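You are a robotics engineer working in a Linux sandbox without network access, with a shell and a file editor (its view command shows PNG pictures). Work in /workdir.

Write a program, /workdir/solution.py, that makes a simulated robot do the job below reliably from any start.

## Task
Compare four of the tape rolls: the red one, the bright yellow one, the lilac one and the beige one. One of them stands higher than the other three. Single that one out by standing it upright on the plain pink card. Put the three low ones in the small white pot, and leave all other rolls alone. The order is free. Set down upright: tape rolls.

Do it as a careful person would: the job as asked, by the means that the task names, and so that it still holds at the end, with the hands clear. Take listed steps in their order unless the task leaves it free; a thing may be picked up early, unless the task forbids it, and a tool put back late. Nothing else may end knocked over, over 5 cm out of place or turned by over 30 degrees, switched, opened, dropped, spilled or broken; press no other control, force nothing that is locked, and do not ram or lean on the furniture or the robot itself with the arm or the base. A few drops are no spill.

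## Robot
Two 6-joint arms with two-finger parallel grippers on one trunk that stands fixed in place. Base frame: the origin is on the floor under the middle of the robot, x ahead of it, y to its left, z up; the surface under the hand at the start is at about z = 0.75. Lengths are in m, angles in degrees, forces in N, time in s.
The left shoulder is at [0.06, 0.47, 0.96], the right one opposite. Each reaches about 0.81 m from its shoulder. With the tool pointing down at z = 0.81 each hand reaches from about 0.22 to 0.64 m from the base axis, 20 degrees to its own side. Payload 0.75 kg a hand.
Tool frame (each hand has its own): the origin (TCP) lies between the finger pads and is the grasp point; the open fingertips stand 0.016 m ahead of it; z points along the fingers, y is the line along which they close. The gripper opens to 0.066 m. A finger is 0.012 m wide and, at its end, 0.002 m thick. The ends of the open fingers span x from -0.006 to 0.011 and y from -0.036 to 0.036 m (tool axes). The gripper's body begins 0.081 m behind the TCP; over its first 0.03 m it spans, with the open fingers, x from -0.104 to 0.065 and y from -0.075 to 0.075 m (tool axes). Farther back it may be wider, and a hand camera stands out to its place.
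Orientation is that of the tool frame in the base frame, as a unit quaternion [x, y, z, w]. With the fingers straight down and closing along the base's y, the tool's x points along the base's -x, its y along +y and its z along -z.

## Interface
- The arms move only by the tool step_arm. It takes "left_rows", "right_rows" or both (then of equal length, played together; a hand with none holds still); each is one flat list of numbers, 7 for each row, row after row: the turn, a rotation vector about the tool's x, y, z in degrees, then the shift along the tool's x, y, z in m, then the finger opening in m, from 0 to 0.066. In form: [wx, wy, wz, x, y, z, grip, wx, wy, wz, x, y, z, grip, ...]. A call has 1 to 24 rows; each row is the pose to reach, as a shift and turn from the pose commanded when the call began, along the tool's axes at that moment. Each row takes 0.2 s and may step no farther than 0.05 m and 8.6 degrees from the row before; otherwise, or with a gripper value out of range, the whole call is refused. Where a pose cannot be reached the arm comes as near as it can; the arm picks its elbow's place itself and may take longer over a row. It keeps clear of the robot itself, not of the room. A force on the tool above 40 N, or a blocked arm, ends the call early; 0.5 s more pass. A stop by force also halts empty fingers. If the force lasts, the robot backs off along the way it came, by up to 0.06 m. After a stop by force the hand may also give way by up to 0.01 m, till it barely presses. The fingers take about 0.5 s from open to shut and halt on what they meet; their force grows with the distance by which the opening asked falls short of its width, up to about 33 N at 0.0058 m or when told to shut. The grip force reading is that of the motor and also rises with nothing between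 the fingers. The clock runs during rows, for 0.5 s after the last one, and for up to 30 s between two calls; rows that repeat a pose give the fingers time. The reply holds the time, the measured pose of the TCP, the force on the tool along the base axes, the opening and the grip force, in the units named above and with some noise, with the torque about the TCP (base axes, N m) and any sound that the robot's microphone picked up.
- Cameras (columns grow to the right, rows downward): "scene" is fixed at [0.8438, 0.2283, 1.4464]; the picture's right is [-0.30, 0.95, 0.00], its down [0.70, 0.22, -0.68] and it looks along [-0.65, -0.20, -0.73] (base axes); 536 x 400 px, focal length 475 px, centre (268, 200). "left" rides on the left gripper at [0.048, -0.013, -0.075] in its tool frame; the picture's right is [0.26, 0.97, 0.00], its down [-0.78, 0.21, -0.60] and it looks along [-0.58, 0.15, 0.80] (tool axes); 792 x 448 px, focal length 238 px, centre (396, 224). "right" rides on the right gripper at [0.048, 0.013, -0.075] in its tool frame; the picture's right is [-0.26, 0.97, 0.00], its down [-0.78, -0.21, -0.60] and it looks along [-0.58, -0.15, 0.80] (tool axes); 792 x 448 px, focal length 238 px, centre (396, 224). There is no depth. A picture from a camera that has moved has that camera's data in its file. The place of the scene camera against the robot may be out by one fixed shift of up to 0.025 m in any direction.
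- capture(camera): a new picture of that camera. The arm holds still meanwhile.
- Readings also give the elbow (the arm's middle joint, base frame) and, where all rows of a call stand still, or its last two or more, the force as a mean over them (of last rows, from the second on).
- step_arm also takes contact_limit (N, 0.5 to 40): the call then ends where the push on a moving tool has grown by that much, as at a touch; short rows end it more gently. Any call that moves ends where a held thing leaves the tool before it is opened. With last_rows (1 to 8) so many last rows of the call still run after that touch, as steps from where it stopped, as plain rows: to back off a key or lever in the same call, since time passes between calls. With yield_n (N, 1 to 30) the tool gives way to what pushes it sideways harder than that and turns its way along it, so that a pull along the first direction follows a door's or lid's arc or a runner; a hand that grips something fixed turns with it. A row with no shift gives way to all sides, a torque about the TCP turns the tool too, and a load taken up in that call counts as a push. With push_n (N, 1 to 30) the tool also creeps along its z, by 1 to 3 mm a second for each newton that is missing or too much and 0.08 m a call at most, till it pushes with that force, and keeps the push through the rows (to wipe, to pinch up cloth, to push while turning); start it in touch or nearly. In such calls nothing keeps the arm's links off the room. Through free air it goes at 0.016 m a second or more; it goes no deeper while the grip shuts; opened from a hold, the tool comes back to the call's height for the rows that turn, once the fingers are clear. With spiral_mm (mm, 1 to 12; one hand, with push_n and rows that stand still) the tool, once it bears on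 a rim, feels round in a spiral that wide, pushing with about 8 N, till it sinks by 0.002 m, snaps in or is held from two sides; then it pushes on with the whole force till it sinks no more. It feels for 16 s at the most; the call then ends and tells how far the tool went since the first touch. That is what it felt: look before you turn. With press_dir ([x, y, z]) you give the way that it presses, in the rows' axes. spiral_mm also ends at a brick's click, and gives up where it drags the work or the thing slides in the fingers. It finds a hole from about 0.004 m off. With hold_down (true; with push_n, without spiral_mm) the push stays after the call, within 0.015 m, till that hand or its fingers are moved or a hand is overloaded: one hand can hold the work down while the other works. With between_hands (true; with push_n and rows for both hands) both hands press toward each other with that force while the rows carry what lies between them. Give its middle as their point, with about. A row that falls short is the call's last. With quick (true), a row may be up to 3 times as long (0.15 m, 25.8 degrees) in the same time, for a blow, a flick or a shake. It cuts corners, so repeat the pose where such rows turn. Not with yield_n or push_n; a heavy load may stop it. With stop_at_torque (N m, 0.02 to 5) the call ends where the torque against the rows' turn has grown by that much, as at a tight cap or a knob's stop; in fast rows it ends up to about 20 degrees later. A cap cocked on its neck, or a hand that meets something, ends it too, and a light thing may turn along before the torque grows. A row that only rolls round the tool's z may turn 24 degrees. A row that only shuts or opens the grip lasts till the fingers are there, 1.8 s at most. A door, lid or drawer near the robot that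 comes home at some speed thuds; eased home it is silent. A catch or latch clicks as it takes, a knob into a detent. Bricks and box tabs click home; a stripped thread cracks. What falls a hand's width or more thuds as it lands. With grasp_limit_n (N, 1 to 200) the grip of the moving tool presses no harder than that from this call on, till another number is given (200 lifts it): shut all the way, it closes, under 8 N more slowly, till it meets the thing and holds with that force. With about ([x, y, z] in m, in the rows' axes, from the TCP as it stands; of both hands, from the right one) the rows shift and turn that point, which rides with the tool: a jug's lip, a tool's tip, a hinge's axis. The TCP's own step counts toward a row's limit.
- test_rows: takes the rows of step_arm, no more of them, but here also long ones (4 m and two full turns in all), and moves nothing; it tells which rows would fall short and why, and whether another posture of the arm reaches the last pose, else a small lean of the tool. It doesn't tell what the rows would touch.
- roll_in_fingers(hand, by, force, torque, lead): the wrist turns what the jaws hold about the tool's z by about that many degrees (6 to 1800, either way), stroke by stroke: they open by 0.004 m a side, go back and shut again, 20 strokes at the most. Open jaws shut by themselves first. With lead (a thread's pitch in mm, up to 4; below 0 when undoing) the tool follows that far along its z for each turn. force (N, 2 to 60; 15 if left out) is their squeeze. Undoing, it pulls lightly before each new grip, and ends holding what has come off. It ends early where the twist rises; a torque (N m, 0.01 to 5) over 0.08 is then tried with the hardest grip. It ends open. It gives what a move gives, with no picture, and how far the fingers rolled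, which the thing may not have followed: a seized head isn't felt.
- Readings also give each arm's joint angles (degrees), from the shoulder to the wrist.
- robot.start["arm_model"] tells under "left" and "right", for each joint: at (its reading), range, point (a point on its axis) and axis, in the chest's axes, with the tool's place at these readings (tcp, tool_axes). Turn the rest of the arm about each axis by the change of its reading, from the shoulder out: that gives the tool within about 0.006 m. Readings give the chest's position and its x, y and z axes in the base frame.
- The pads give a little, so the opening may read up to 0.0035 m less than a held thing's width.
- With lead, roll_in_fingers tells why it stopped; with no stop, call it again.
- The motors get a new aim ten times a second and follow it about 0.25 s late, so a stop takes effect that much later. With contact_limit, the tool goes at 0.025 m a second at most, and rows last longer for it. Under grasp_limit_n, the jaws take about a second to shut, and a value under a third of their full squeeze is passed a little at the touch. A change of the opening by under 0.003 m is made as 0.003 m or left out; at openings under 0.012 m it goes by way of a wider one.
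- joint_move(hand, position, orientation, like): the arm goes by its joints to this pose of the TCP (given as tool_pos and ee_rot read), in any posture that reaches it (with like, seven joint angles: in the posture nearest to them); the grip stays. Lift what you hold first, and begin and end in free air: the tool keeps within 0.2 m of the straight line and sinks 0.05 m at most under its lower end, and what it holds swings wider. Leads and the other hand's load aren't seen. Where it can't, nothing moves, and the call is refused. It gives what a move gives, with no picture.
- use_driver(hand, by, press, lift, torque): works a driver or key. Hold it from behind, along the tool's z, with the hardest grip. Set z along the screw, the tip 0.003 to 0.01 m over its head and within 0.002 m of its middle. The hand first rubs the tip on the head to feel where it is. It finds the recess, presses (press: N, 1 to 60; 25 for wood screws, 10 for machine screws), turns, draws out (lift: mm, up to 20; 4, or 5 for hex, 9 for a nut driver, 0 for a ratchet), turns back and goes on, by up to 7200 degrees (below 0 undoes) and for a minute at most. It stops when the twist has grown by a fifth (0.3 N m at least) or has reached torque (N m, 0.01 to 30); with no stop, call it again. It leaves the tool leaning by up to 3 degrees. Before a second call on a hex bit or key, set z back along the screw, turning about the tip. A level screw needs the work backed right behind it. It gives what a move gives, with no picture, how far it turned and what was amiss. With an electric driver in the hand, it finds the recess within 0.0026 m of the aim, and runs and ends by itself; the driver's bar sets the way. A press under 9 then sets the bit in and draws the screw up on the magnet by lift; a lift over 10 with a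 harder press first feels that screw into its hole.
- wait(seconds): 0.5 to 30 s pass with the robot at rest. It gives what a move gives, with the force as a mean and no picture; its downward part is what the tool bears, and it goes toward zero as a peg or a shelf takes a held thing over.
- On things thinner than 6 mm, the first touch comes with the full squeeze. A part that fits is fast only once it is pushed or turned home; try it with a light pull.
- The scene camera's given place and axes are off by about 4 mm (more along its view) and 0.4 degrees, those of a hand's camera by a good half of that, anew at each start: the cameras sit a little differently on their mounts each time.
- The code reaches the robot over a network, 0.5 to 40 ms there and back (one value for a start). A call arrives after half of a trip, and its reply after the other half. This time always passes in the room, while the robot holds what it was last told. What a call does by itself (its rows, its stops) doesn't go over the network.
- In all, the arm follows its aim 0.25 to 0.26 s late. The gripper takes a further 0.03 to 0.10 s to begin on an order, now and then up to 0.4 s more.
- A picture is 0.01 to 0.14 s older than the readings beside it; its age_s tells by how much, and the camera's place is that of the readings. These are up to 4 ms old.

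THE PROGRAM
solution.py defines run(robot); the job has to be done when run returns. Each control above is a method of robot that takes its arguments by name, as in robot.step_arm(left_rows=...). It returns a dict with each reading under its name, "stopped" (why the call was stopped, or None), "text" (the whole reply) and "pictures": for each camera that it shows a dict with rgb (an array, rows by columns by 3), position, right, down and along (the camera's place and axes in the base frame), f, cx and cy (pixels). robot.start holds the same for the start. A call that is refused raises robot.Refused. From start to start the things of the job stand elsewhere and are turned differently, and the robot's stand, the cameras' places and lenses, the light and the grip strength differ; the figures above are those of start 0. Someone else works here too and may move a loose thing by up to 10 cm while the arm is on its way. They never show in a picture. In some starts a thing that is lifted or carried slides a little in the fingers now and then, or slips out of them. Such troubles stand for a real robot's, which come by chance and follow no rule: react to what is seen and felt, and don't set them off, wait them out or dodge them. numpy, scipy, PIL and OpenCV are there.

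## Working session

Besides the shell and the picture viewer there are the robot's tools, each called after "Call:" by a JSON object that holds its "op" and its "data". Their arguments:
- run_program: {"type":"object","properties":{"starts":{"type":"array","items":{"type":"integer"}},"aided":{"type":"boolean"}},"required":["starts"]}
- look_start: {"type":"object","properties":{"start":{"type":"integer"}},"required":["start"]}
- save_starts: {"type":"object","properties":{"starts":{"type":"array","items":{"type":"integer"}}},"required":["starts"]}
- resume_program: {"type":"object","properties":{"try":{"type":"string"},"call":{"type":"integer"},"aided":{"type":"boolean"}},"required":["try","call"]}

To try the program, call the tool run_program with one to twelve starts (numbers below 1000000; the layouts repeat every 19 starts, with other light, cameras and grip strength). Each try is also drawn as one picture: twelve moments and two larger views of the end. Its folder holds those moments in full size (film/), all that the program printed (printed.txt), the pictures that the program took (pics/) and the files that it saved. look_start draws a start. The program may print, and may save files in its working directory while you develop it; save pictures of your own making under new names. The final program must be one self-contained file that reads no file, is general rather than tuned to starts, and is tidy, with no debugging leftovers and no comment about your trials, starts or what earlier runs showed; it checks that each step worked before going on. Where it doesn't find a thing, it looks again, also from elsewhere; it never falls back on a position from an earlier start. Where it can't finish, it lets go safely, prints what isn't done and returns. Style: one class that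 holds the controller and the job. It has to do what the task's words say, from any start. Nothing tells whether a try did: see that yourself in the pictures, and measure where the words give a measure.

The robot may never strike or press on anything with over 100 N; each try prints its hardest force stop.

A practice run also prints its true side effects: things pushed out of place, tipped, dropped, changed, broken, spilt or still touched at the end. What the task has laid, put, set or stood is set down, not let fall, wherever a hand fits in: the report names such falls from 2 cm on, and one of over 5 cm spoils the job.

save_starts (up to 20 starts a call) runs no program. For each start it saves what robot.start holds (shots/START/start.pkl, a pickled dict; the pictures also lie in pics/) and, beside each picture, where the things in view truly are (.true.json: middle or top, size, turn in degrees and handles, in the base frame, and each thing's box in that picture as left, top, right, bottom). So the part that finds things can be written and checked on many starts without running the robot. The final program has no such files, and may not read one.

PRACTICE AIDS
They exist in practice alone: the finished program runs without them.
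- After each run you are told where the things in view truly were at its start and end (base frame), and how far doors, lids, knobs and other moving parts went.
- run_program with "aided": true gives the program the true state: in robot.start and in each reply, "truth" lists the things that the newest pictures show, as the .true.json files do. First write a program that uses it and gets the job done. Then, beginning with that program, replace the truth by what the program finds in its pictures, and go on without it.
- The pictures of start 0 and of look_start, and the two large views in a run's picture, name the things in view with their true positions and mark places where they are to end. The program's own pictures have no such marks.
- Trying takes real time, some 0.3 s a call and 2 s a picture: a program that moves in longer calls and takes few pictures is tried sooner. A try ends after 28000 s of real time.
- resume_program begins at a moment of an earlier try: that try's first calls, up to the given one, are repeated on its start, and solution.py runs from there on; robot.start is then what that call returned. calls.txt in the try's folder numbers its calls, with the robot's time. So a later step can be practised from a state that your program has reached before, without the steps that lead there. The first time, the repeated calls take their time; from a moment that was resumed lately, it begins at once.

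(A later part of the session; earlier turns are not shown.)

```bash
        window = max(1.5, round(2 * span * reach * scale) / 2)
        points, tangents, outward, kinds, depths = contour(view, name, top, axis, height)
        found, normal, strength, seen = find_edges(view, points, tangents, outward, kinds, TINT[name], window)
        slopes = pixel_slopes(view, points, normal)
        jac = np.c_[slopes, np.cross(points - top, slopes) @ basis.T, -(slopes @ axis) * depths / height]
        miss = ((found - project(view, points)) * normal).sum(1)
        aim = [0, 0, 0, *(basis @ np.cross(axis, axis0) / tilt), (height0 - height) / rise, (foot0 - top[2] + height) / floor]
        step, covariance = robust_step(jac, miss, strength / 10, window, prior, aim)
        top, axis, height = top + step[:3], turn(step[3:5] @ basis) @ axis, float(np.clip(height + step[5], 0.005, 0.08))
    good = (strength > 3) & (np.abs(miss - jac @ step) < max(0.7, 0.0005 * scale))
    colour = share_of_colour(view, top + (0.6 * RADIUS[name] + 0.4 * HOLE[name]) * circle(32, axis), name)
    return SimpleNamespace(name=name, top=top, axis=axis, height=height, seen=seen.mean(), colour=colour,
                           match=good.sum() / max(seen.sum(), 1), doubt=np.sqrt(np.diag(covariance)[3:5].mean()))


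def find_card(view, middle, half):
    """Lays the card's outline over the pink part of the table."""
    points, rgb, free = overhead(view, middle, np.add(half, 35 * CELL), TABLE)
    pink = likeness(view, rgb, "card") * np.clip((rgb.max(2) / view.level - 0.35) / 0.15, 0, 1) * free
    cells = np.stack(np.mgrid[-35:36, -35:36], -1) * CELL
    trials = []
    for yaw in np.radians(np.arange(0, 180, 6)):
        inset = (CARD / 2 - np.abs(cells @ turn([0, 0, yaw])[:2, :2])).min(2)
        shape = np.clip(inset / CELL + 0.5, 0, 1).astype(np.float32)
        score = cv2.matchTemplate((pink - 0.5 * free).astype(np.float32), shape, cv2.TM_CCORR)
        trials.append((score.max(), yaw, shape, np.unravel_index(score.argmax(), score.shape)))
    _, yaw, shape, (i, j) = max(trials, key=lambda trial: trial[0])
    covered, seen = ((image[i:i + 71, j:j + 71] * shape).sum() / shape.sum() for image in (pink, free))
    card = SimpleNamespace(name="card", top=points[i + 35, j + 35], yaw=yaw, height=0.0, seen=seen, match=covered / max(seen, 0.01))
    return card if card.match > 0.7 and seen > 0.3 else None


def mount_error(view, width):
    """Shift of a hand camera on its mount, from the fingers' outline, and how well that fits; the view is in the tool frame."""
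    points, tangents, outward = [], [], []
    for side in (-1, 1):
        corners = finger(width, side, np.arange(0.002, 0.031, 0.001))
        for k, out in ((0, -1), (2, 1)):
            points += list(corners[:, k])
            tangents += [unit(corners[-1, k] - corners[0, k])] * len(corners)
            outward += [(out, 0.5 * out * side, 0)] * len(corners)
        end = finger(width, side, [0])[0]
        points += list(np.linspace(end[0], end[1], 14)[2:-2])
        tangents += [(1, 0, 0)] * 10
        outward += [(0, -side, 1)] * 10
    points, tangents, outward = (np.array(a, float) for a in (points, tangents, outward))
    shift = np.zeros(3)
    for window in (12, 12, 8, 5, 3, 2):
        found, normal, strength, _ = find_edges(view, points - shift, tangents, outward, ["brighter"] * len(points), (0, 0, 0), window)
        jac = -pixel_slopes(view, points - shift, normal)
        miss = ((found - project(view, points - shift)) * normal).sum(1)
        step, _ = robust_step(jac, miss, strength / 20, window, np.eye(3) / 0.004, -shift / 0.004)
        shift += step
    return shift, np.mean((strength > 5) & (np.abs(miss - jac @ step) < 0.8))
EOF
cat > src/b_job.py <<'EOF'


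class RollSorter:
    """Controller and job. Rolls are held from inside their cores, so that the fingers can follow them into the pot."""

    CLEAR = TABLE + POT_HEIGHT + 0.03  # what the hand carries passes over everything at this height
    LEANS = np.radians(np.arange(4, 42, 2))
    EASY_LEAN = np.radians(22.5)  # beyond this a roll is passed to the other hand by way of the table
    BITE = 0.009  # how far the fingertips go into a core

    def __init__(self, robot):
        self.robot, self.state = robot, robot.start
        self.things, self.heights, self.potted = {}, {}, []
        self.scene_shift = np.zeros(3)
        self.arms = {hand: self.describe_arm(hand) for hand in ("left", "right")}
        for hand, arm in self.arms.items():
            arm.aim = self.pose(hand)

    # ----- arms -----

    def describe_arm(self, hand):
        model, chest = self.robot.start["arm_model"][hand], np.array(self.robot.start["chest position"])
        points, tcp = np.array(model["point"])[JOINTS] + chest, np.array(model["tcp"]) + chest
        return SimpleNamespace(
            at=np.radians(model["at"])[JOINTS], range=np.radians(model["range"])[JOINTS], points=points, tcp=tcp,
            axes=unit(np.array(model["axis"])[JOINTS]), rot=Rotation.from_matrix(np.array(model["tool_axes"]).T).as_matrix(),
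            shoulder=points[1], hand_length=np.linalg.norm(tcp - points[4]),
            span=np.linalg.norm(points[2] - points[1]) + np.linalg.norm(points[4] - points[2]) - 0.011,
            sag=np.radians([0, 0.8, 0.3, 0, 0, 0]), play=np.radians([0.17, 1.0, 0.42, 0.2, 0.25, 0.2]),
            offset=np.zeros(6), offset_doubt=np.diag(np.radians([0.5, 1.2, 1.2, 4, 1.5, 3]) ** 2),
            mount=None, grip=OPEN, held=None, parked=False)

    def forward(self, hand, q):
        """Place, attitude and Jacobian of the tool at these joint angles."""
        arm = self.arms[hand]
        rot, shift, axes, points = np.eye(3), np.zeros(3), [], []
        for axis, point, step in zip(arm.axes, arm.points, turn(arm.axes * (q - arm.at)[:, None])):
            axes.append(rot @ axis)
            points.append(rot @ point + shift)
            shift = shift + rot @ (point - step @ point)
            rot = rot @ step
        tcp = rot @ arm.tcp + shift
        return tcp, rot @ arm.rot, np.vstack([np.cross(axes, tcp - points).T, np.transpose(axes)])

    def inverse(self, hand, pos, rot, q):
        low, high = self.arms[hand].range.T
        for _ in range(40):
            p, r, jac = self.forward(hand, q)
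            error = np.r_[pos - p, rotvec(rot @ r.T)]
            if np.abs(error).max() < 2e-5:
                break
            step = np.linalg.solve(jac.T @ jac + 1e-5 * np.eye(6), jac.T @ error)
            q = np.clip(q + step * min(1.0, 0.4 / np.abs(step).max()), low + 0.06, high - 0.06)
        return q

    def joints(self, hand):
        """The joint readings, refined by the finer reading of the tool's place."""
        q = np.radians(self.state[hand + "_joint angles"])[JOINTS]
        pos, _, jac = self.forward(hand, q)
        miss = self.state[hand + "_tool_pos"] - pos
        return q + np.linalg.lstsq(np.vstack([5 * jac[:3], np.eye(6)]), np.r_[5 * miss, np.zeros(6)], rcond=None)[0]

    def pose(self, hand):
        return np.array(self.state[hand + "_tool_pos"]), self.forward(hand, self.joints(hand))[1]

    def skew(self, hand, q):
        """The turn from the attitude that is read to the true one."""
        return turn(self.forward(hand, q)[2][3:] @ self.arms[hand].offset)

    def true_pose(self, hand):
        pos, rot = self.pose(hand)
        return pos, self.skew(hand, self.joints(hand)) @ rot

    def width(self, hand):
        return self.state[hand + "_width"]

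    def send(self, hand, aims):
        """Plays poses as rows."""
        arm, poses = self.arms[hand], []
        pos, rot = arm.aim
        for p, r in aims:
            spin = rotvec(rot.T @ r)
            n = int(max(np.linalg.norm(p - pos) / 0.048, np.linalg.norm(spin) / np.radians(8.2))) + 1
            poses += [(pos + (p - pos) * k / n, rot @ turn(spin * k / n)) for k in range(1, n + 1)]
            pos, rot = p, r
        for first in range(0, len(poses), 24):
            batch, (pos, rot) = poses[first:first + 24], arm.aim
            rows = [float(v) for p, r in batch for v in (*np.degrees(rotvec(rot.T @ r)), *(rot.T @ (p - pos)), arm.grip)]
            self.state = self.robot.step_arm(**{hand + "_rows": rows})
            arm.aim = self.pose(hand) if self.state["stopped"] else batch[-1]
            if self.state["stopped"]:
                raise RuntimeError(self.state["stopped"])

    def move(self, hand, path, pace=0.04, learn=True):
        """Goes along straight lines through true poses, aiming each joint ahead by its sag and friction; gives the miss."""
        arm = self.arms[hand]
        arm.parked = False
        q, (pos, rot) = self.joints(hand), self.pose(hand)
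        lag = q - self.inverse(hand, *arm.aim, q)
        run, anchor, aims = np.zeros(6), q, []
        for goal, true_rot in path:
            goal_rot = self.skew(hand, self.inverse(hand, goal, true_rot, q)).T @ true_rot
            spin = rotvec(rot.T @ goal_rot)
            n = int(1.5 * max(np.linalg.norm(goal - pos) / pace, np.linalg.norm(spin) / np.radians(7))) + 1
            for s in np.arange(1, n + 1) / n:
                s = s * s * (3 - 2 * s)
                q = self.inverse(hand, pos + (goal - pos) * s, rot @ turn(spin * s), q)
                change = q - anchor
                moving = np.abs(change) > np.radians([0.05, 0.05, 0.08, 0.2, 0.15, 0.3])
                run = np.where(moving, np.where(run * change > 0, run, 0) + change, run)
                anchor = np.where(moving, q, anchor)
                lag = np.where(moving, arm.sag - np.sign(change) * arm.play, lag)
                aims.append(self.forward(hand, anchor - lag)[:2])
            pos, rot = goal, goal_rot
        self.send(hand, aims)
        if learn:
            miss = np.where(np.abs(run) > np.radians(0.5), np.clip(self.joints(hand) - anchor, -0.01, 0.01), 0)
            arm.sag = arm.sag + 0.45 * miss
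            arm.play = np.clip(arm.play - 0.25 * miss * np.sign(run), 0.001, 0.03)
        self.check_hold(hand)
        return self.pose(hand)[0] - pos

    def set_grip(self, hand, width):
        self.arms[hand].grip = width
        self.send(hand, [self.arms[hand].aim])

    def raised(self, hand, pos, rot, level):
        """The same pose, lifted where needed till the fingertips and what they hold are above the level."""
        held = self.arms[hand].held
        lowest = pos[2] + (rot @ TIP)[2] - (held.height if held else 0.0)
        return pos + max(0.0, level - lowest) * UP, rot

    def travel(self, hand, pos, rot):
        """Goes up, across above everything on the table, and down; the other arm makes way first."""
        self.park("left" if hand == "right" else "right")
        path = [self.raised(hand, *self.true_pose(hand), self.CLEAR), self.raised(hand, pos, rot, self.CLEAR), (pos, rot)]
        return self.move(hand, path)

    def park(self, hand):
        arm = self.arms[hand]
        if arm.parked:
            return
        pos = np.array([0.27, np.copysign(0.36, arm.shoulder[1]), 1.0])
        rot = attitude(self.bearing(hand, pos), 0)
        here, here_rot = self.raised(hand, *self.true_pose(hand), self.CLEAR)
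        if here[2] < 0.95:
            self.move(hand, [(here, here_rot), (here + 0.06 * (unit(pos - here) + UP), here_rot)])
        try:
            self.state = self.robot.joint_move(hand=hand, position=pos.tolist(), orientation=Rotation.from_matrix(rot).as_quat().tolist())
            arm.aim = self.pose(hand) if self.state["stopped"] else (pos, rot)
        except self.robot.Refused:
            self.move(hand, [(pos, rot)])
        arm.parked = True

    # ----- choosing hands and attitudes -----

    def bearing(self, hand, pos):
        x, y = pos[:2] - self.arms[hand].shoulder[:2]
        return np.arctan2(y, x)

    def nearest_hand(self, pos):
        return min(self.arms, key=lambda hand: apart(self.arms[hand].shoulder, pos))

    def reaches(self, hand, tip, rot):
        arm = self.arms[hand]
        return np.linalg.norm(tip - rot @ TIP - arm.hand_length * rot[:, 2] - arm.shoulder) <= arm.span

    def clearance(self, tip, rot, name):
        """Least gap between the hand and the things other than the named one."""
        points = tip + (np.vstack([fingers(0.02, np.arange(0, 0.1, 0.01)), BODY]) - TIP) @ rot.T
        others = [t for t in self.things.values() if t.name != name and t.height > 0]
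        return min([np.maximum(apart(points, t.top) - RADIUS[t.name], points[:, 2] - t.top[2]).min() for t in others], default=1.0)

    def attitude_at(self, hand, name, top, lean):
        """An attitude of this lean in which the hand can come down on a place without touching its neighbours, or None."""
        low, high = top - self.BITE * UP, np.r_[top[:2], self.CLEAR + 0.03]
        for swing in np.radians([0, 15, -15, 30, -30, 45, -45, 60, -60]):
            rot = attitude(self.bearing(hand, top) + swing, lean)
            if self.reaches(hand, high, rot) and self.clearance(low, rot, name) > 0.008:
                return rot
        return None

    def least_lean(self, hand, *things):
        for lean in self.LEANS:
            if all(self.attitude_at(hand, t.name, t.top, lean) is not None for t in things):
                return lean
        return np.inf

    def plan(self, name, goal):
        """Hand, lean and destination for a roll: the goal, or a free spot from which the other hand can take it there."""
        roll, target = self.things[name], self.things[goal]
        direct = {hand: self.least_lean(hand, roll, target) for hand in self.arms}
        hand = min(direct, key=direct.get)
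        giver, taker = self.nearest_hand(roll.top), self.nearest_hand(target.top)
        if direct[hand] > self.EASY_LEAN and giver != taker:
            spot = self.free_spot(self.look_at_scene(), name)
            lean = self.least_lean(giver, roll, spot) if spot else np.inf
            if lean < direct[hand]:
                return giver, lean, spot
        if np.isinf(direct[hand]):
            raise RuntimeError(f"no hand gets from the {name} roll to the {goal}")
        return hand, direct[hand], target

    # ----- seeing -----

    def look_at_scene(self):
        picture = self.robot.capture(camera="scene")["pictures"]["scene"]
        view = make_view(picture, picture["position"] + self.scene_shift, np.array([picture[k] for k in ("right", "down", "along")]))
        view.hand = None
        return view

    def look(self, hand):
        """A view from a hand's camera, placed by the true attitude, with the fingers and what they hold masked."""
        arm, picture = self.arms[hand], self.robot.capture(camera=hand)["pictures"][hand]
        (pos, rot), width = self.pose(hand), self.width(hand)
        eye, axes = rot.T @ (picture["position"] - pos), np.array([picture[k] for k in ("right", "down", "along")]) @ rot
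        if arm.mount is None and width > 0.05:
            shift, quality = mount_error(make_view(picture, eye, axes), width)
            arm.mount = shift if quality > 0.7 else None
        eye, rot = eye + (0 if arm.mount is None else arm.mount), self.true_pose(hand)[1]
        parts = [finger(width, side, [0, 0.06]).reshape(-1, 3) for side in (-1, 1)]
        parts += [np.array(list(product((-0.024, 0.029), side * (width / 2 + np.array([0.004, 0.028])), (-0.047, -0.08)))) for side in (-1, 1)]
        view = make_view(picture, pos + rot @ eye, axes @ rot.T, [pos + part @ rot.T for part in parts])
        view.hand = hand
        if arm.held:
            self.measure_held(view)
        return view

    def measure_held(self, view):
        """Follows how the roll sits on the fingers."""
        held, (pos, rot) = self.arms[view.hand].held, self.true_pose(view.hand)
        roll = fit(view, held.name, pos + rot @ held.top, held.height, rot @ held.axis, tilt=0.05, floor=0.004)
        if roll.match > 0.6 and roll.colour > 0.6:
            held.top, held.axis = rot.T @ (roll.top - pos), rot.T @ roll.axis
        hide(view, pos + outline(held) @ rot.T)

    def level_view(self, view, thing):
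        """Learns the joints' offsets from the lean with which an upright thing appears, and turns the view by them."""
        arm, q, pos = self.arms[view.hand], self.joints(view.hand), self.pose(view.hand)[0]
        slopes, lean = self.forward(view.hand, q)[2][3:5], np.cross(thing.axis, UP)[:2]
        doubt = arm.offset_doubt + np.radians(0.15) ** 2 * np.eye(6)
        weight = np.linalg.inv(slopes @ doubt @ slopes.T + (thing.doubt ** 2 + np.radians(0.5) ** 2) * np.eye(2))
        if lean @ weight @ lean < 20:
            gain, before = doubt @ slopes.T @ weight, self.skew(view.hand, q)
            arm.offset, arm.offset_doubt = arm.offset + gain @ lean, doubt - gain @ slopes @ doubt
            change = self.skew(view.hand, q) @ before.T
            view.eye, view.axes, thing.top = pos + change @ (view.eye - pos), view.axes @ change.T, pos + change @ (thing.top - pos)

    def find(self, view, name, middle, half):
        """The card, the pot or an upright roll in this part of the table, or None."""
        if name == "card":
            return find_card(view, middle, half)
        heights = [POT_HEIGHT] if name == "pot" else [self.heights[name]] if name in self.heights else TRIAL_HEIGHTS
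        tilt, floor = (0.003, 0.0002) if view.hand is None else (0.08 if self.arms[view.hand].held is None else 0.01, 0.02)
        rated = []
        for height in heights:
            for top, score in ring_candidates(view, name, middle, half, TABLE + height):
                thing = fit(view, name, top, height, tilt=tilt, floor=floor)
                standing = abs(thing.top[2] - height - TABLE) < 0.008 + 0.1 * apart(thing.top, view.eye) and thing.axis[2] > 0.98
                if standing and thing.seen > 0.35 and thing.colour > 0.6 and thing.match > (0.55 if view.hand else 0.4) and thing.match + score > 1.15:
                    rated.append((thing.match + score + thing.colour + 0.3 * thing.seen, thing))
        if not rated:
            return None
        thing = max(rated, key=lambda pair: pair[0])[1]
        if view.hand is None:
            return thing
        if tilt > 0.05 and thing.seen > 0.85 and thing.match > 0.7:
            self.level_view(view, thing)
        return fit(view, name, thing.top, thing.height, reach=0.003)

    def track(self, view, name):
        """Finds a thing again near where it was, and notes where it is now."""
        thing = self.find(view, name, self.things[name].top[:2], 0.13)
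        if thing:
            self.things[name] = thing
        return thing

    def view_from_above(self, hand, place, height=0.03):
        """Looks at a place with the fingers above and a little beyond it."""
        arm, yaw = self.arms[hand], self.bearing(hand, place)
        tip = np.r_[place[:2], self.CLEAR + height]
        rots = [attitude(yaw, lean) for lean in self.LEANS if self.reaches(hand, tip, attitude(yaw, lean))]
        if not rots:
            raise RuntimeError(f"the {hand} hand does not reach that far")
        arm.grip = arm.grip if arm.held else OPEN
        self.travel(hand, tip - rots[0] @ TIP, rots[0])
        return self.look(hand)

    def inspect(self, name):
        """Looks at a thing from close by; gives the view, or None where the thing is not there."""
        for _ in range(3):
            place = self.things[name].top
            view = self.view_from_above(self.nearest_hand(place), place)
            if not self.track(view, name):
                return None
            if apart(self.things[name].top, place) < 0.05:
                return view
        return None

    def search(self, name):
        """Finds a thing: where it was last, in the fixed camera's picture, then by looking over the table with the hands."""
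        view = name in self.things and self.inspect(name)
        if view:
            return view
        for hand in self.arms:
            self.park(hand)
        for lookout in [None] + list(product((0.36, 0.5), (-0.24, -0.08, 0.08, 0.24))):
            if lookout is None:
                thing = self.find(self.look_at_scene(), name, *AREA)
            else:
                view = self.view_from_above(self.nearest_hand(lookout), np.array(lookout), 0.06)
                thing = self.find(view, name, lookout, 0.16)
            if thing:
                self.things[name] = thing
                view = self.inspect(name)
                if view:
                    return view
        self.things.pop(name, None)
        raise RuntimeError(f"the {name} {'roll ' * (name in ROLLS)}is nowhere to be seen")

    def room(self, view, middle, half):
        """Points of the table and how far the bare top extends round each; what is out of a hand's sight counts as bare."""
        points, rgb, free = overhead(view, middle, half, TABLE)
        bare = (likeness(view, cv2.blur(rgb, (3, 3)), "table") > 0.5) & (rgb.mean(2) > 0.4 * view.level)
        bare = np.where(cv2.erode(free, np.ones((3, 3))) > 0, bare, view.hand is not None).astype(np.uint8)
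        bare = cv2.morphologyEx(bare, cv2.MORPH_CLOSE, np.ones((3, 3)))
        return points, CELL * cv2.distanceTransform(np.pad(bare, 1), cv2.DIST_L2, 5)[1:-1, 1:-1]

    def free_spot(self, view, name):
        """A bare place on the table, away from everything, that both hands reach well."""
        points, room = self.room(view, (0.38, 0.0), (0.22, 0.24))
        gaps = [apart(points, t.top) - RADIUS[t.name] - 0.02 * (t.name == "pot") for t in self.things.values() if t.name != name]
        room = np.min([room] + gaps, 0)
        far = np.max([apart(points, arm.shoulder) for arm in self.arms.values()], 0)
        cost = np.maximum(far, 0.58) + 0.1 * far - 2 * np.minimum(room, 0.065)
        best = np.unravel_index(cost.argmin(), cost.shape)
        return SimpleNamespace(name="spot", top=points[best], height=0.0) if room[best] > 0.04 else None

    # ----- handling rolls -----

    def check_hold(self, hand):
        arm = self.arms[hand]
        if arm.held and self.width(hand) > SPREAD - 0.004:
            raise RuntimeError(f"the {arm.held.name} roll is no longer on the fingers")

    def close_in(self, hand, name, lean, gaps, point):
        """Brings a point of the hand down over a thing by stages, looking at each, and follows the thing if it moves."""
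        arm, stage = self.arms[hand], 0
        for _ in range(12):
            top = self.things[name].top
            if stage == 0:
                rot = self.attitude_at(hand, name, top, lean)
                if rot is None:
                    raise RuntimeError(f"the {hand} hand no longer gets to the {name}")
                arm.grip = arm.grip if arm.held else OPEN
                self.travel(hand, *self.raised(hand, top + gaps[0] * UP - rot @ point(), rot, self.CLEAR))
            else:
                arm.grip = arm.grip if arm.held else SHUT
                self.move(hand, [(top + gaps[stage] * UP - rot @ point(), rot)], pace=0.02)
            found = self.track(self.look(hand), name)
            if not found and stage == 0:
                raise RuntimeError(f"the {name} is not where it was")
            steady = found and apart(found.top, top) < (0.03, 0.012, 0.005)[stage] * (1 + (name == "card"))
            stage = stage + 1 if steady else 0
            if stage == len(gaps):
                return rot
        raise RuntimeError(f"the {name} does not keep still")

    def pick(self, hand, name, lean):
        """Puts the shut fingertips into the roll's core, spreads them and lifts."""
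        arm = self.arms[hand]
        seat = TIP + [0.005 * lean - 0.08 * self.BITE, 0, -self.BITE]
        rot = self.close_in(hand, name, lean, (0.07, 0.04, 0.02), lambda: seat)
        roll = self.things[name]
        miss = self.move(hand, [(roll.top - rot @ seat, rot)], pace=0.008, learn=False)
        if miss[2] > 0.005:
            raise RuntimeError(f"the fingertips did not enter the {name} roll")
        self.set_grip(hand, SPREAD)
        if not 0.005 < self.width(hand) < 2 * HOLE[name] - 0.009:
            raise RuntimeError(f"the fingers have no hold in the {name} roll")
        pos, rot = self.true_pose(hand)
        arm.held = SimpleNamespace(name=name, top=np.r_[seat[:2], rot[:, 2] @ (roll.top - pos)], axis=rot.T @ UP, height=roll.height,
                                   table=roll.top[2] - roll.height, lean=lean)
        del self.things[name]
        self.move(hand, [(pos + 0.02 * UP, rot)], pace=0.012)
        self.look(hand)

    def foot(self, hand):
        held = self.arms[hand].held
        return held.top - held.height * held.axis

    def let_go(self, hand):
        """Shuts the fingers inside the core and draws them out."""
        arm = self.arms[hand]
        arm.held = None
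        self.set_grip(hand, SHUT)
        pos, rot = self.true_pose(hand)
        self.move(hand, [self.raised(hand, pos, rot, max(self.CLEAR, pos[2] + 0.01))], pace=0.025)

    def set_down(self, hand, target):
        """Stands the held roll on the card or on a free spot of the table."""
        held = self.arms[hand].held
        if target.name == "card":
            rot = self.close_in(hand, "card", held.lean, (0.07, 0.035), lambda: self.foot(hand))
            place = self.things["card"].top
        else:
            place, rot = target.top, self.attitude_at(hand, "spot", target.top + held.height * UP, held.lean)
            if rot is None:
                raise RuntimeError("the free spot is out of reach")
            self.travel(hand, place + 0.05 * UP - rot @ self.foot(hand), rot)
            if self.room(self.look(hand), place[:2], 0.05)[1][25, 25] < 0.028:
                raise RuntimeError("the free spot is not free")
        place = np.r_[place[:2], held.table]
        for gap in (0.01, -0.002):
            self.move(hand, [(place + gap * UP - rot @ self.foot(hand), rot)], pace=0.008 + gap, learn=gap > 0)
        self.things[held.name] = SimpleNamespace(name=held.name, top=place + held.height * UP, axis=UP, height=held.height)
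        self.let_go(hand)

    def pot_entry(self, hand, rot):
        """How deep the held roll's foot can go into the pot before the fingers come near the rim, and where it then is."""
        points = (fingers(self.width(hand), np.arange(0, 0.07, 0.001)) - self.foot(hand)) @ rot.T
        outward = -unit(rot[:, 0] * [1, 1, 0])
        deepest = POT_DEPTH - sum(self.heights[name] for name in self.potted)
        for depth in np.arange(deepest, 0.015, -0.001):
            for shift in (0, 0.001, 0.002, 0.003):
                inside = points[points[:, 2] < depth] + shift * outward
                if np.all(np.hypot(*inside[:, :2].T) < HOLE["pot"] - 0.002):
                    return depth, shift * outward
        return 0.015, np.zeros(3)

    def put_in_pot(self, hand):
        """Lowers the held roll into the pot, onto the stack or as far as the fingers fit, and lets go."""
        held = self.arms[hand].held
        rot = self.close_in(hand, "pot", held.lean, (0.05, 0.025, 0.008), lambda: self.foot(hand))
        depth, shift = self.pot_entry(hand, rot)
        rim = self.things["pot"].top + shift
        for down in np.linspace(0, depth, 5)[1:]:
            if self.move(hand, [(rim - down * UP - rot @ self.foot(hand), rot)], pace=0.008, learn=down < 0.6 * depth)[2] > 0.005:
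                if down < 0.025:
                    raise RuntimeError(f"the {held.name} roll does not go into the pot")
                break
        self.let_go(hand)
        if not self.lies_in_pot(held.name):
            raise RuntimeError(f"the {held.name} roll is not to be seen in the pot")

    def lies_in_pot(self, name):
        """Looks whether this roll is the top of the stack in the pot, and notes it."""
        view, pot = self.search("pot"), self.things["pot"]
        top = pot.top - (POT_DEPTH - sum(self.heights[n] for n in self.potted + [name])) * UP
        shares = []
        for dx, dy in product(np.linspace(-0.008, 0.008, 5), repeat=2):
            ring = top + [dx, dy, 0] + 0.019 * circle(32)
            at_rim = ring + (view.eye - ring) * (pot.top[2] - top[2]) / (view.eye[2] - top[2])
            shares.append(share_of_colour(view, ring[apart(at_rim, pot.top) < HOLE["pot"] - 0.002], name))
        self.share = max(shares)
        if max(shares) > 0.6:
            self.potted.append(name)
        return name in self.potted

    def stands_on_card(self, name):
        """Looks whether the roll stands upright with its whole foot on the card."""
        view, roll = self.search(name), self.things[name]
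        if apart(roll.top, self.things["card"].top) > 0.13:
            return False
        hide(view, outline(roll))
        card = self.track(view, "card")
        return bool(card) and np.all(np.abs((roll.top - card.top) @ turn([0, 0, card.yaw]))[:2] < CARD / 2 - RADIUS[name] - 0.003)

    def deliver(self, name, goal):
        """One try at bringing a roll to its goal, by way of a free spot where one hand cannot do it alone."""
        for _ in range(3):
            hand = next((hand for hand, arm in self.arms.items() if arm.held), None)
            if hand:
                target = self.things[goal]
                if self.attitude_at(hand, goal, target.top, self.arms[hand].held.lean) is None:
                    target = self.free_spot(self.look_at_scene(), name)
            else:
                hand, lean, target = self.plan(name, goal)
                self.pick(hand, name, lean)
            if target is None:
                raise RuntimeError("there is no free spot on the table")
            if target.name == "pot":
                return self.put_in_pot(hand)
            self.set_down(hand, target)
            if target.name == "card":
                return None
        raise RuntimeError(f"the {name} roll has not reached the {goal}")

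    def recover(self, name, goal):
        """After a failed step: draws back, and finds the roll and its goal anew."""
        for hand, arm in self.arms.items():
            if not arm.parked and (arm.held is None or self.width(hand) > SPREAD - 0.004):
                self.let_go(hand)
        self.search(goal)
        if not any(arm.held for arm in self.arms.values()) and not (goal == "pot" and self.lies_in_pot(name)):
            self.search(name)

    # ----- the job -----

    def compare(self):
        """Finds everything, measures the four rolls from close by and names the tall one."""
        for hand in self.arms:
            self.park(hand)
        scene = self.look_at_scene()
        sighted = {name: self.find(scene, name, *AREA) for name in ROLLS + ("pot", "card")}
        self.things = {name: thing for name, thing in sighted.items() if thing}
        for name in sorted(sighted, key=lambda n: (sighted[n] is None, sighted[n].top[1] if sighted[n] else 0)):
            if name in ROLLS or sighted[name] is None:
                view, thing = self.search(name), self.things[name]
            if name in ROLLS:
                self.heights[name] = fit(view, name, np.r_[thing.top[:2], TABLE + thing.height], thing.height, floor=0.004, rise=0.01).height
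        self.scene_shift = np.median([self.things[n].top - sighted[n].top for n in ROLLS if sighted[n]] or [np.zeros(3)], 0) * [1, 1, 0]
        order = sorted(ROLLS, key=self.heights.get)
        print("Heights in mm:", ", ".join(f"{name} {1000 * self.heights[name]:.0f}" for name in order))
        if self.heights[order[-1]] - self.heights[order[-2]] < 0.005:
            raise RuntimeError("no roll stands clearly higher than the others")
        return order[-1]

    def bring(self, name, goal):
        """Brings a roll to its goal, with new tries after mishaps; says whether it is seen there."""
        for attempt in range(6):
            try:
                if attempt:
                    self.recover(name, goal)
                if name not in self.potted:
                    self.deliver(name, goal)
                if name in self.potted or goal == "card" and self.stands_on_card(name):
                    return True
            except RuntimeError as trouble:
                print(f"Trouble with the {name} roll: {trouble}.")
        return False

    def work(self):
        tall = self.compare()
        pot = self.things["pot"].top
        for name in sorted((n for n in ROLLS if n != tall), key=lambda n: apart(self.things[n].top, self.arms[self.nearest_hand(pot)].shoulder)):
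            if not self.bring(name, "pot"):
                print(f"Not done: the {name} roll is not in the pot.")
        if not self.bring(tall, "card"):
            print(f"Not done: the {tall} roll does not stand on the card.")
        for hand in self.arms:
            self.park(hand)


def run(robot):
    RollSorter(robot).work()
EOF
cat > src/z_hooks.py <<'EOF'


# ---- development hooks ----
import pickle, time, traceback
np.set_printoptions(linewidth=250, suppress=True, precision=4)
NAMES={'beige':'wide map tape roll','card':'pink journalling card','pot':'small white pot','red':'spare red tape roll','lilac':'spare lilac tape roll','yellow':'spare mustard tape roll'}
LOG=[]; TRUTH={}
def dbg(*a):
    with open('dbg.txt','a') as f: print(*a,file=f)
class Proxy:
    def __init__(s,r): s.r=r; s.start=r.start; s.Refused=r.Refused; s.job=None; s.n=0; s.note(r.start)
    def note(s,rep):
        for t in rep.get('truth') or []:
            n={b:a for a,b in NAMES.items()}.get(t['name'])
            if n: TRUTH[n]=t
    def __getattr__(s,k):
        def call(**a):
            rep=getattr(s.r,k)(**a); s.n+=1; s.note(rep); j=s.job
            if k=='capture':
                c=a['camera']; LOG.append(dict(cam=c,n=s.n,pic=rep['pictures'][c],truth=dict(TRUTH),state={k:v for k,v in j.state.items() if k not in('pictures','truth','text','arm_model')},
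                    job=pickle.dumps({k:v for k,v in j.__dict__.items() if k not in('robot','state')}),name=' '.join(f.name for f in traceback.extract_stack()[-5:-2])))
                dbg('  PIC',len(LOG)-1,c,'call',s.n)
            elif 'sound' in rep.get('text','') or 'heard' in rep.get('text',''): dbg('  SOUND',[l for l in rep['text'].split('\n') if 'sound' in l or 'heard' in l])
            return rep
        return call
def tr(n):
    t=TRUTH.get(n)
    return '' if not t or 'centre' not in t else 'T %s %s tilt %s z %s'%(n,t['centre'],t['tilt'],t['foot_top_z'])
class Dev(RollSorter):
    cur=None
    def move(s,h,path,**k):
        try: return RollSorter.move(s,h,path,**k)
        finally:
            p,R=s.true_pose(h); a=s.arms[h]; st=s.state
            dbg(h,'t',st['t'],'goal',path[-1][0],'err',((p-path[-1][0])*1e3).round(1),np.degrees(rotvec(R@path[-1][1].T)).round(1),'F',st[h+'_contact_force'],'w',st[h+'_width'],
                np.degrees(a.sag[:3]).round(2),np.degrees(a.play[:3]).round(2),tr(s.cur),st['stopped'] or '')
    def set_grip(s,h,w):
        RollSorter.set_grip(s,h,w); dbg('GRIP',h,w,'->',s.width(h),'t',s.state['t'],tr(s.cur),tr('pot'))
    def find(s,v,n,m,hf):
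        t0=time.time(); q=RollSorter.find(s,v,n,m,hf)
        T=TRUTH.get(n); d=''
        if q and T and 'centre' in T: d='dT %s'%((q.top-np.r_[T['centre'][:2],T['foot_top_z'][1]])*1e3).round(1)
        dbg('  find',n,'None' if not q else '%s h %.4f match %.2f seen %.2f col %.2f'%(q.top,q.height,q.match,q.seen,getattr(q,'colour',1)),d,
            'skew %s'%np.degrees(rotvec(s.skew(v.hand,s.joints(v.hand)))).round(1) if v.hand else '','cpu %.2f'%(time.time()-t0))
        return q
    def measure_held(s,v):
        RollSorter.measure_held(s,v); h=s.arms[v.hand].held; R=s.true_pose(v.hand)[1]
        dbg('  held',(h.top*1e3).round(1),'axis',np.degrees((R@h.axis)[:2]).round(1))
    def plan(s,n,g):
        r=RollSorter.plan(s,n,g); dbg('PLAN',n,r[0],'lean %.0f'%np.degrees(r[1]),r[2].name,r[2].top); return r
    def pot_entry(s,h,R):
        r=RollSorter.pot_entry(s,h,R); dbg('ENTRY',r); return r
    def lies_in_pot(s,n):
        r=RollSorter.lies_in_pot(s,n); dbg('INPOT',n,r,'%.2f'%s.share,tr(n),tr('pot')); return r
    def bring(s,n,g):
        s.cur=n; dbg('=== BRING',n,g); return RollSorter.bring(s,n,g)
_print=print
def print(*a,**k):
    _print(*a,**k)
    if not k: dbg('PRINT',*a)
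def run(robot):
    p=Proxy(robot); j=p.job=Dev(p)
    try: j.work()
    finally:
        for e in LOG: e['pic']=dict(e['pic'],rgb=cv2.imencode('.png',e['pic']['rgb'])[1])
        pickle.dump((dict(robot.start,pictures=None),LOG),open('log2.pkl','wb'))
EOF
cat > build.sh <<'EOF'
#!/bin/bash
cd /workdir; cat src/a_vision.py src/b_job.py > dev/clean.py
if [ "$1" = final ]; then cp dev/clean.py solution.py; else cat dev/clean.py src/z_hooks.py $2 > solution.py; fi
python3 -c "import ast,sys; ast.parse(open('/workdir/solution.py').read())"
EOF
chmod +x build.sh; ./build.sh dev; df -h /workdir | tail -1
```

```text
/dev/vda        252G  1.8G   80G   3% /
```

Call:
{"op": "run_program", "data": {"starts": [7,12], "aided": true}}

```text
start 7: the program ran to its end; ended at 149 s after 123 calls; force stops 0; side effects: none; picture: runs/010_start7/film.png
truly, at the start (base frame, m): wide map tape roll middle [0.335, 0.047, 0.772], turned 88.0 degrees; pink journalling card middle [0.475, -0.017, 0.75], turned -23.0 degrees; spare red tape roll middle [0.332, 0.201, 0.757], turned 6.0 degrees; white cup top [0.354, -0.039, 0.754], turned -167.0 degrees; spare lilac tape roll middle [0.462, -0.265, 0.757], turned -27.0 degrees; spare mustard tape roll middle [0.386, -0.22, 0.757], turned -160.0 degrees; small white pot middle [0.354, -0.039, 0.785], turned -167.0 degrees; curl of backing paper middle [0.616, 0.062, 0.753], its own corners [[0.645, 0.072, 0.75], [0.597, 0.035, 0.75], [0.597, 0.035, 0.756], [0.645, 0.072, 0.756]], 77% lying open; bead page marker middle [0.642, -0.021, 0.755], turned to 0.4 degrees (shut -100.0, open 100.0); bead page marker middle [0.643, -0.038, 0.755], turned to 0.4 degrees (shut -100.0, open 100.0); double-sided tape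 roll middle [0.588, -0.338, 0.754], turned 177.0 degrees; pen cap middle [0.549, 0.34, 0.756], turned -88.0 degrees; small kraft tape roll middle [0.66, -0.223, 0.756], turned -168.0 degrees
truly, at the end (base frame, m): wide map tape roll middle [0.467, -0.03, 0.773], turned 103.0 degrees; pink journalling card middle [0.475, -0.017, 0.75], turned -23.0 degrees; spare red tape roll middle [0.353, -0.039, 0.791], turned 6.0 degrees; white cup top [0.354, -0.039, 0.754], turned -167.0 degrees; spare lilac tape roll middle [0.356, -0.042, 0.776], turned 0.0 degrees; spare mustard tape roll middle [0.357, -0.039, 0.761], turned -144.0 degrees; small white pot middle [0.354, -0.039, 0.785], turned -167.0 degrees; double-sided tape roll middle [0.588, -0.338, 0.754], turned 177.0 degrees
truly, parts that move: bead page marker turns from -100 (shut) to 100 (open) degrees: 0.4 at the start, 0.4 to 0.4 on the way, 0.4 at the end; bead page marker turns from -100 (shut) to 100 (open) degrees: 0.4 at the start, 0.4 to 0.4 on the way, 0.4 at the end; bead page marker turns from -100 (shut) to 100 (open) degrees: 0.4 at the start, 0.4 to 0.4 on the way, 0.4 at the end; squared page turns from 0 (shut) to 180 (open) degrees: 180 at the start, 180 to 180 on the way, 180 at the end; journal front cover turns from 0 (shut) to 180 (open) degrees: 180 at the start, 180 to 180 on the way, 180 at the end; checked page turns from 0 (shut) to 180 (open) degrees: -0 at the start, -0 to -0 on the way, -0 at the end; tea-stained page turns from 0 (shut) to 180 (open) degrees: -0 at the start, -0 to -0 on the way, -0 at the end; blue page turns from 0 (shut) to 180 (open) degrees: -0 at the start, -0 to -0 on the way, -0 at the end
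Heights in mm: yellow 10, lilac 13, red 14, beige 48

start 12: the program ran to its end; ended at 139 s after 117 calls; force stops 0; side effects: none; picture: runs/010_start12/film.png
truly, at the start (base frame, m): wide map tape roll middle [0.291, 0.105, 0.772], turned 105.0 degrees; pink journalling card middle [0.488, 0.225, 0.75], turned -17.0 degrees; spare red tape roll middle [0.371, 0.234, 0.757], turned -154.0 degrees; spare lilac tape roll middle [0.373, -0.257, 0.757], turned -92.0 degrees; spare mustard tape roll middle [0.333, -0.071, 0.757], turned 83.0 degrees; small white pot middle [0.455, 0.017, 0.785], turned -113.0 degrees; double-sided tape roll middle [0.588, -0.238, 0.754], turned 177.0 degrees; small kraft tape roll middle [0.66, -0.123, 0.756], turned -168.0 degrees; curl of backing paper middle [0.616, 0.162, 0.753], its own corners [[0.645, 0.172, 0.75], [0.597, 0.135, 0.75], [0.597, 0.135, 0.756], [0.645, 0.172, 0.756]], 77% lying open; bead page marker middle [0.643, 0.062, 0.755], turned to 0.4 degrees (shut -100.0, open 100.0); playground photo middle [0.661, -0.208, 0.751], its own corners [[0.599, -0.181, 0.751], [0.613, -0.256, 0.751], [0.723, -0.235, 0.751], [0.709, -0.16, 0.751]], 100% lying open; botanical book page middle [0.658, -0.228, 0.75], its own corners [[0.57, -0.19, 0.75], [0.605, -0.308, 0.75], [0.747, -0.266, 0.75], [0.712, -0.148, 0.75]], 100% lying open; bead page marker middle [0.642, 0.079, 0.755], turned to 0.4 degrees (shut -100.0, open 100.0)
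truly, at the end (base frame, m): wide map tape roll middle [0.488, 0.225, 0.773], turned 129.0 degrees; pink journalling card middle [0.488, 0.225, 0.75], turned -17.0 degrees; spare red tape roll middle [0.457, 0.015, 0.761], turned -168.0 degrees; white cup top [0.455, 0.017, 0.754], turned -113.0 degrees; spare lilac tape roll middle [0.461, 0.021, 0.791], turned -76.0 degrees; spare mustard tape roll middle [0.458, 0.016, 0.776], turned 97.0 degrees; pen cap middle [0.549, 0.44, 0.756], turned -88.0 degrees; black journal pen middle [0.547, 0.494, 0.755], turned -88.0 degrees; double-sided tape roll middle [0.588, -0.238, 0.754], turned 177.0 degrees; small white pot middle [0.455, 0.017, 0.785], turned -113.0 degrees
truly, parts that move: bead page marker turns from -100 (shut) to 100 (open) degrees: 0.4 at the start, 0.4 to 0.4 on the way, 0.4 at the end; bead page marker turns from -100 (shut) to 100 (open) degrees: 0.4 at the start, 0.4 to 0.4 on the way, 0.4 at the end; bead page marker turns from -100 (shut) to 100 (open) degrees: 0.4 at the start, 0.4 to 0.4 on the way, 0.4 at the end; squared page turns from 0 (shut) to 180 (open) degrees: 180 at the start, 180 to 180 on the way, 180 at the end; journal front cover turns from 0 (shut) to 180 (open) degrees: 180 at the start, 180 to 180 on the way, 180 at the end; checked page turns from 0 (shut) to 180 (open) degrees: -0 at the start, -0 to -0 on the way, -0 at the end; tea-stained page turns from 0 (shut) to 180 (open) degrees: -0 at the start, -0 to -0 on the way, -0 at the end; blue page turns from 0 (shut) to 180 (open) degrees: -0 at the start, -0 to -0 on the way, -0 at the end
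Heights in mm: red 7, lilac 13, yellow 15, beige 44
```

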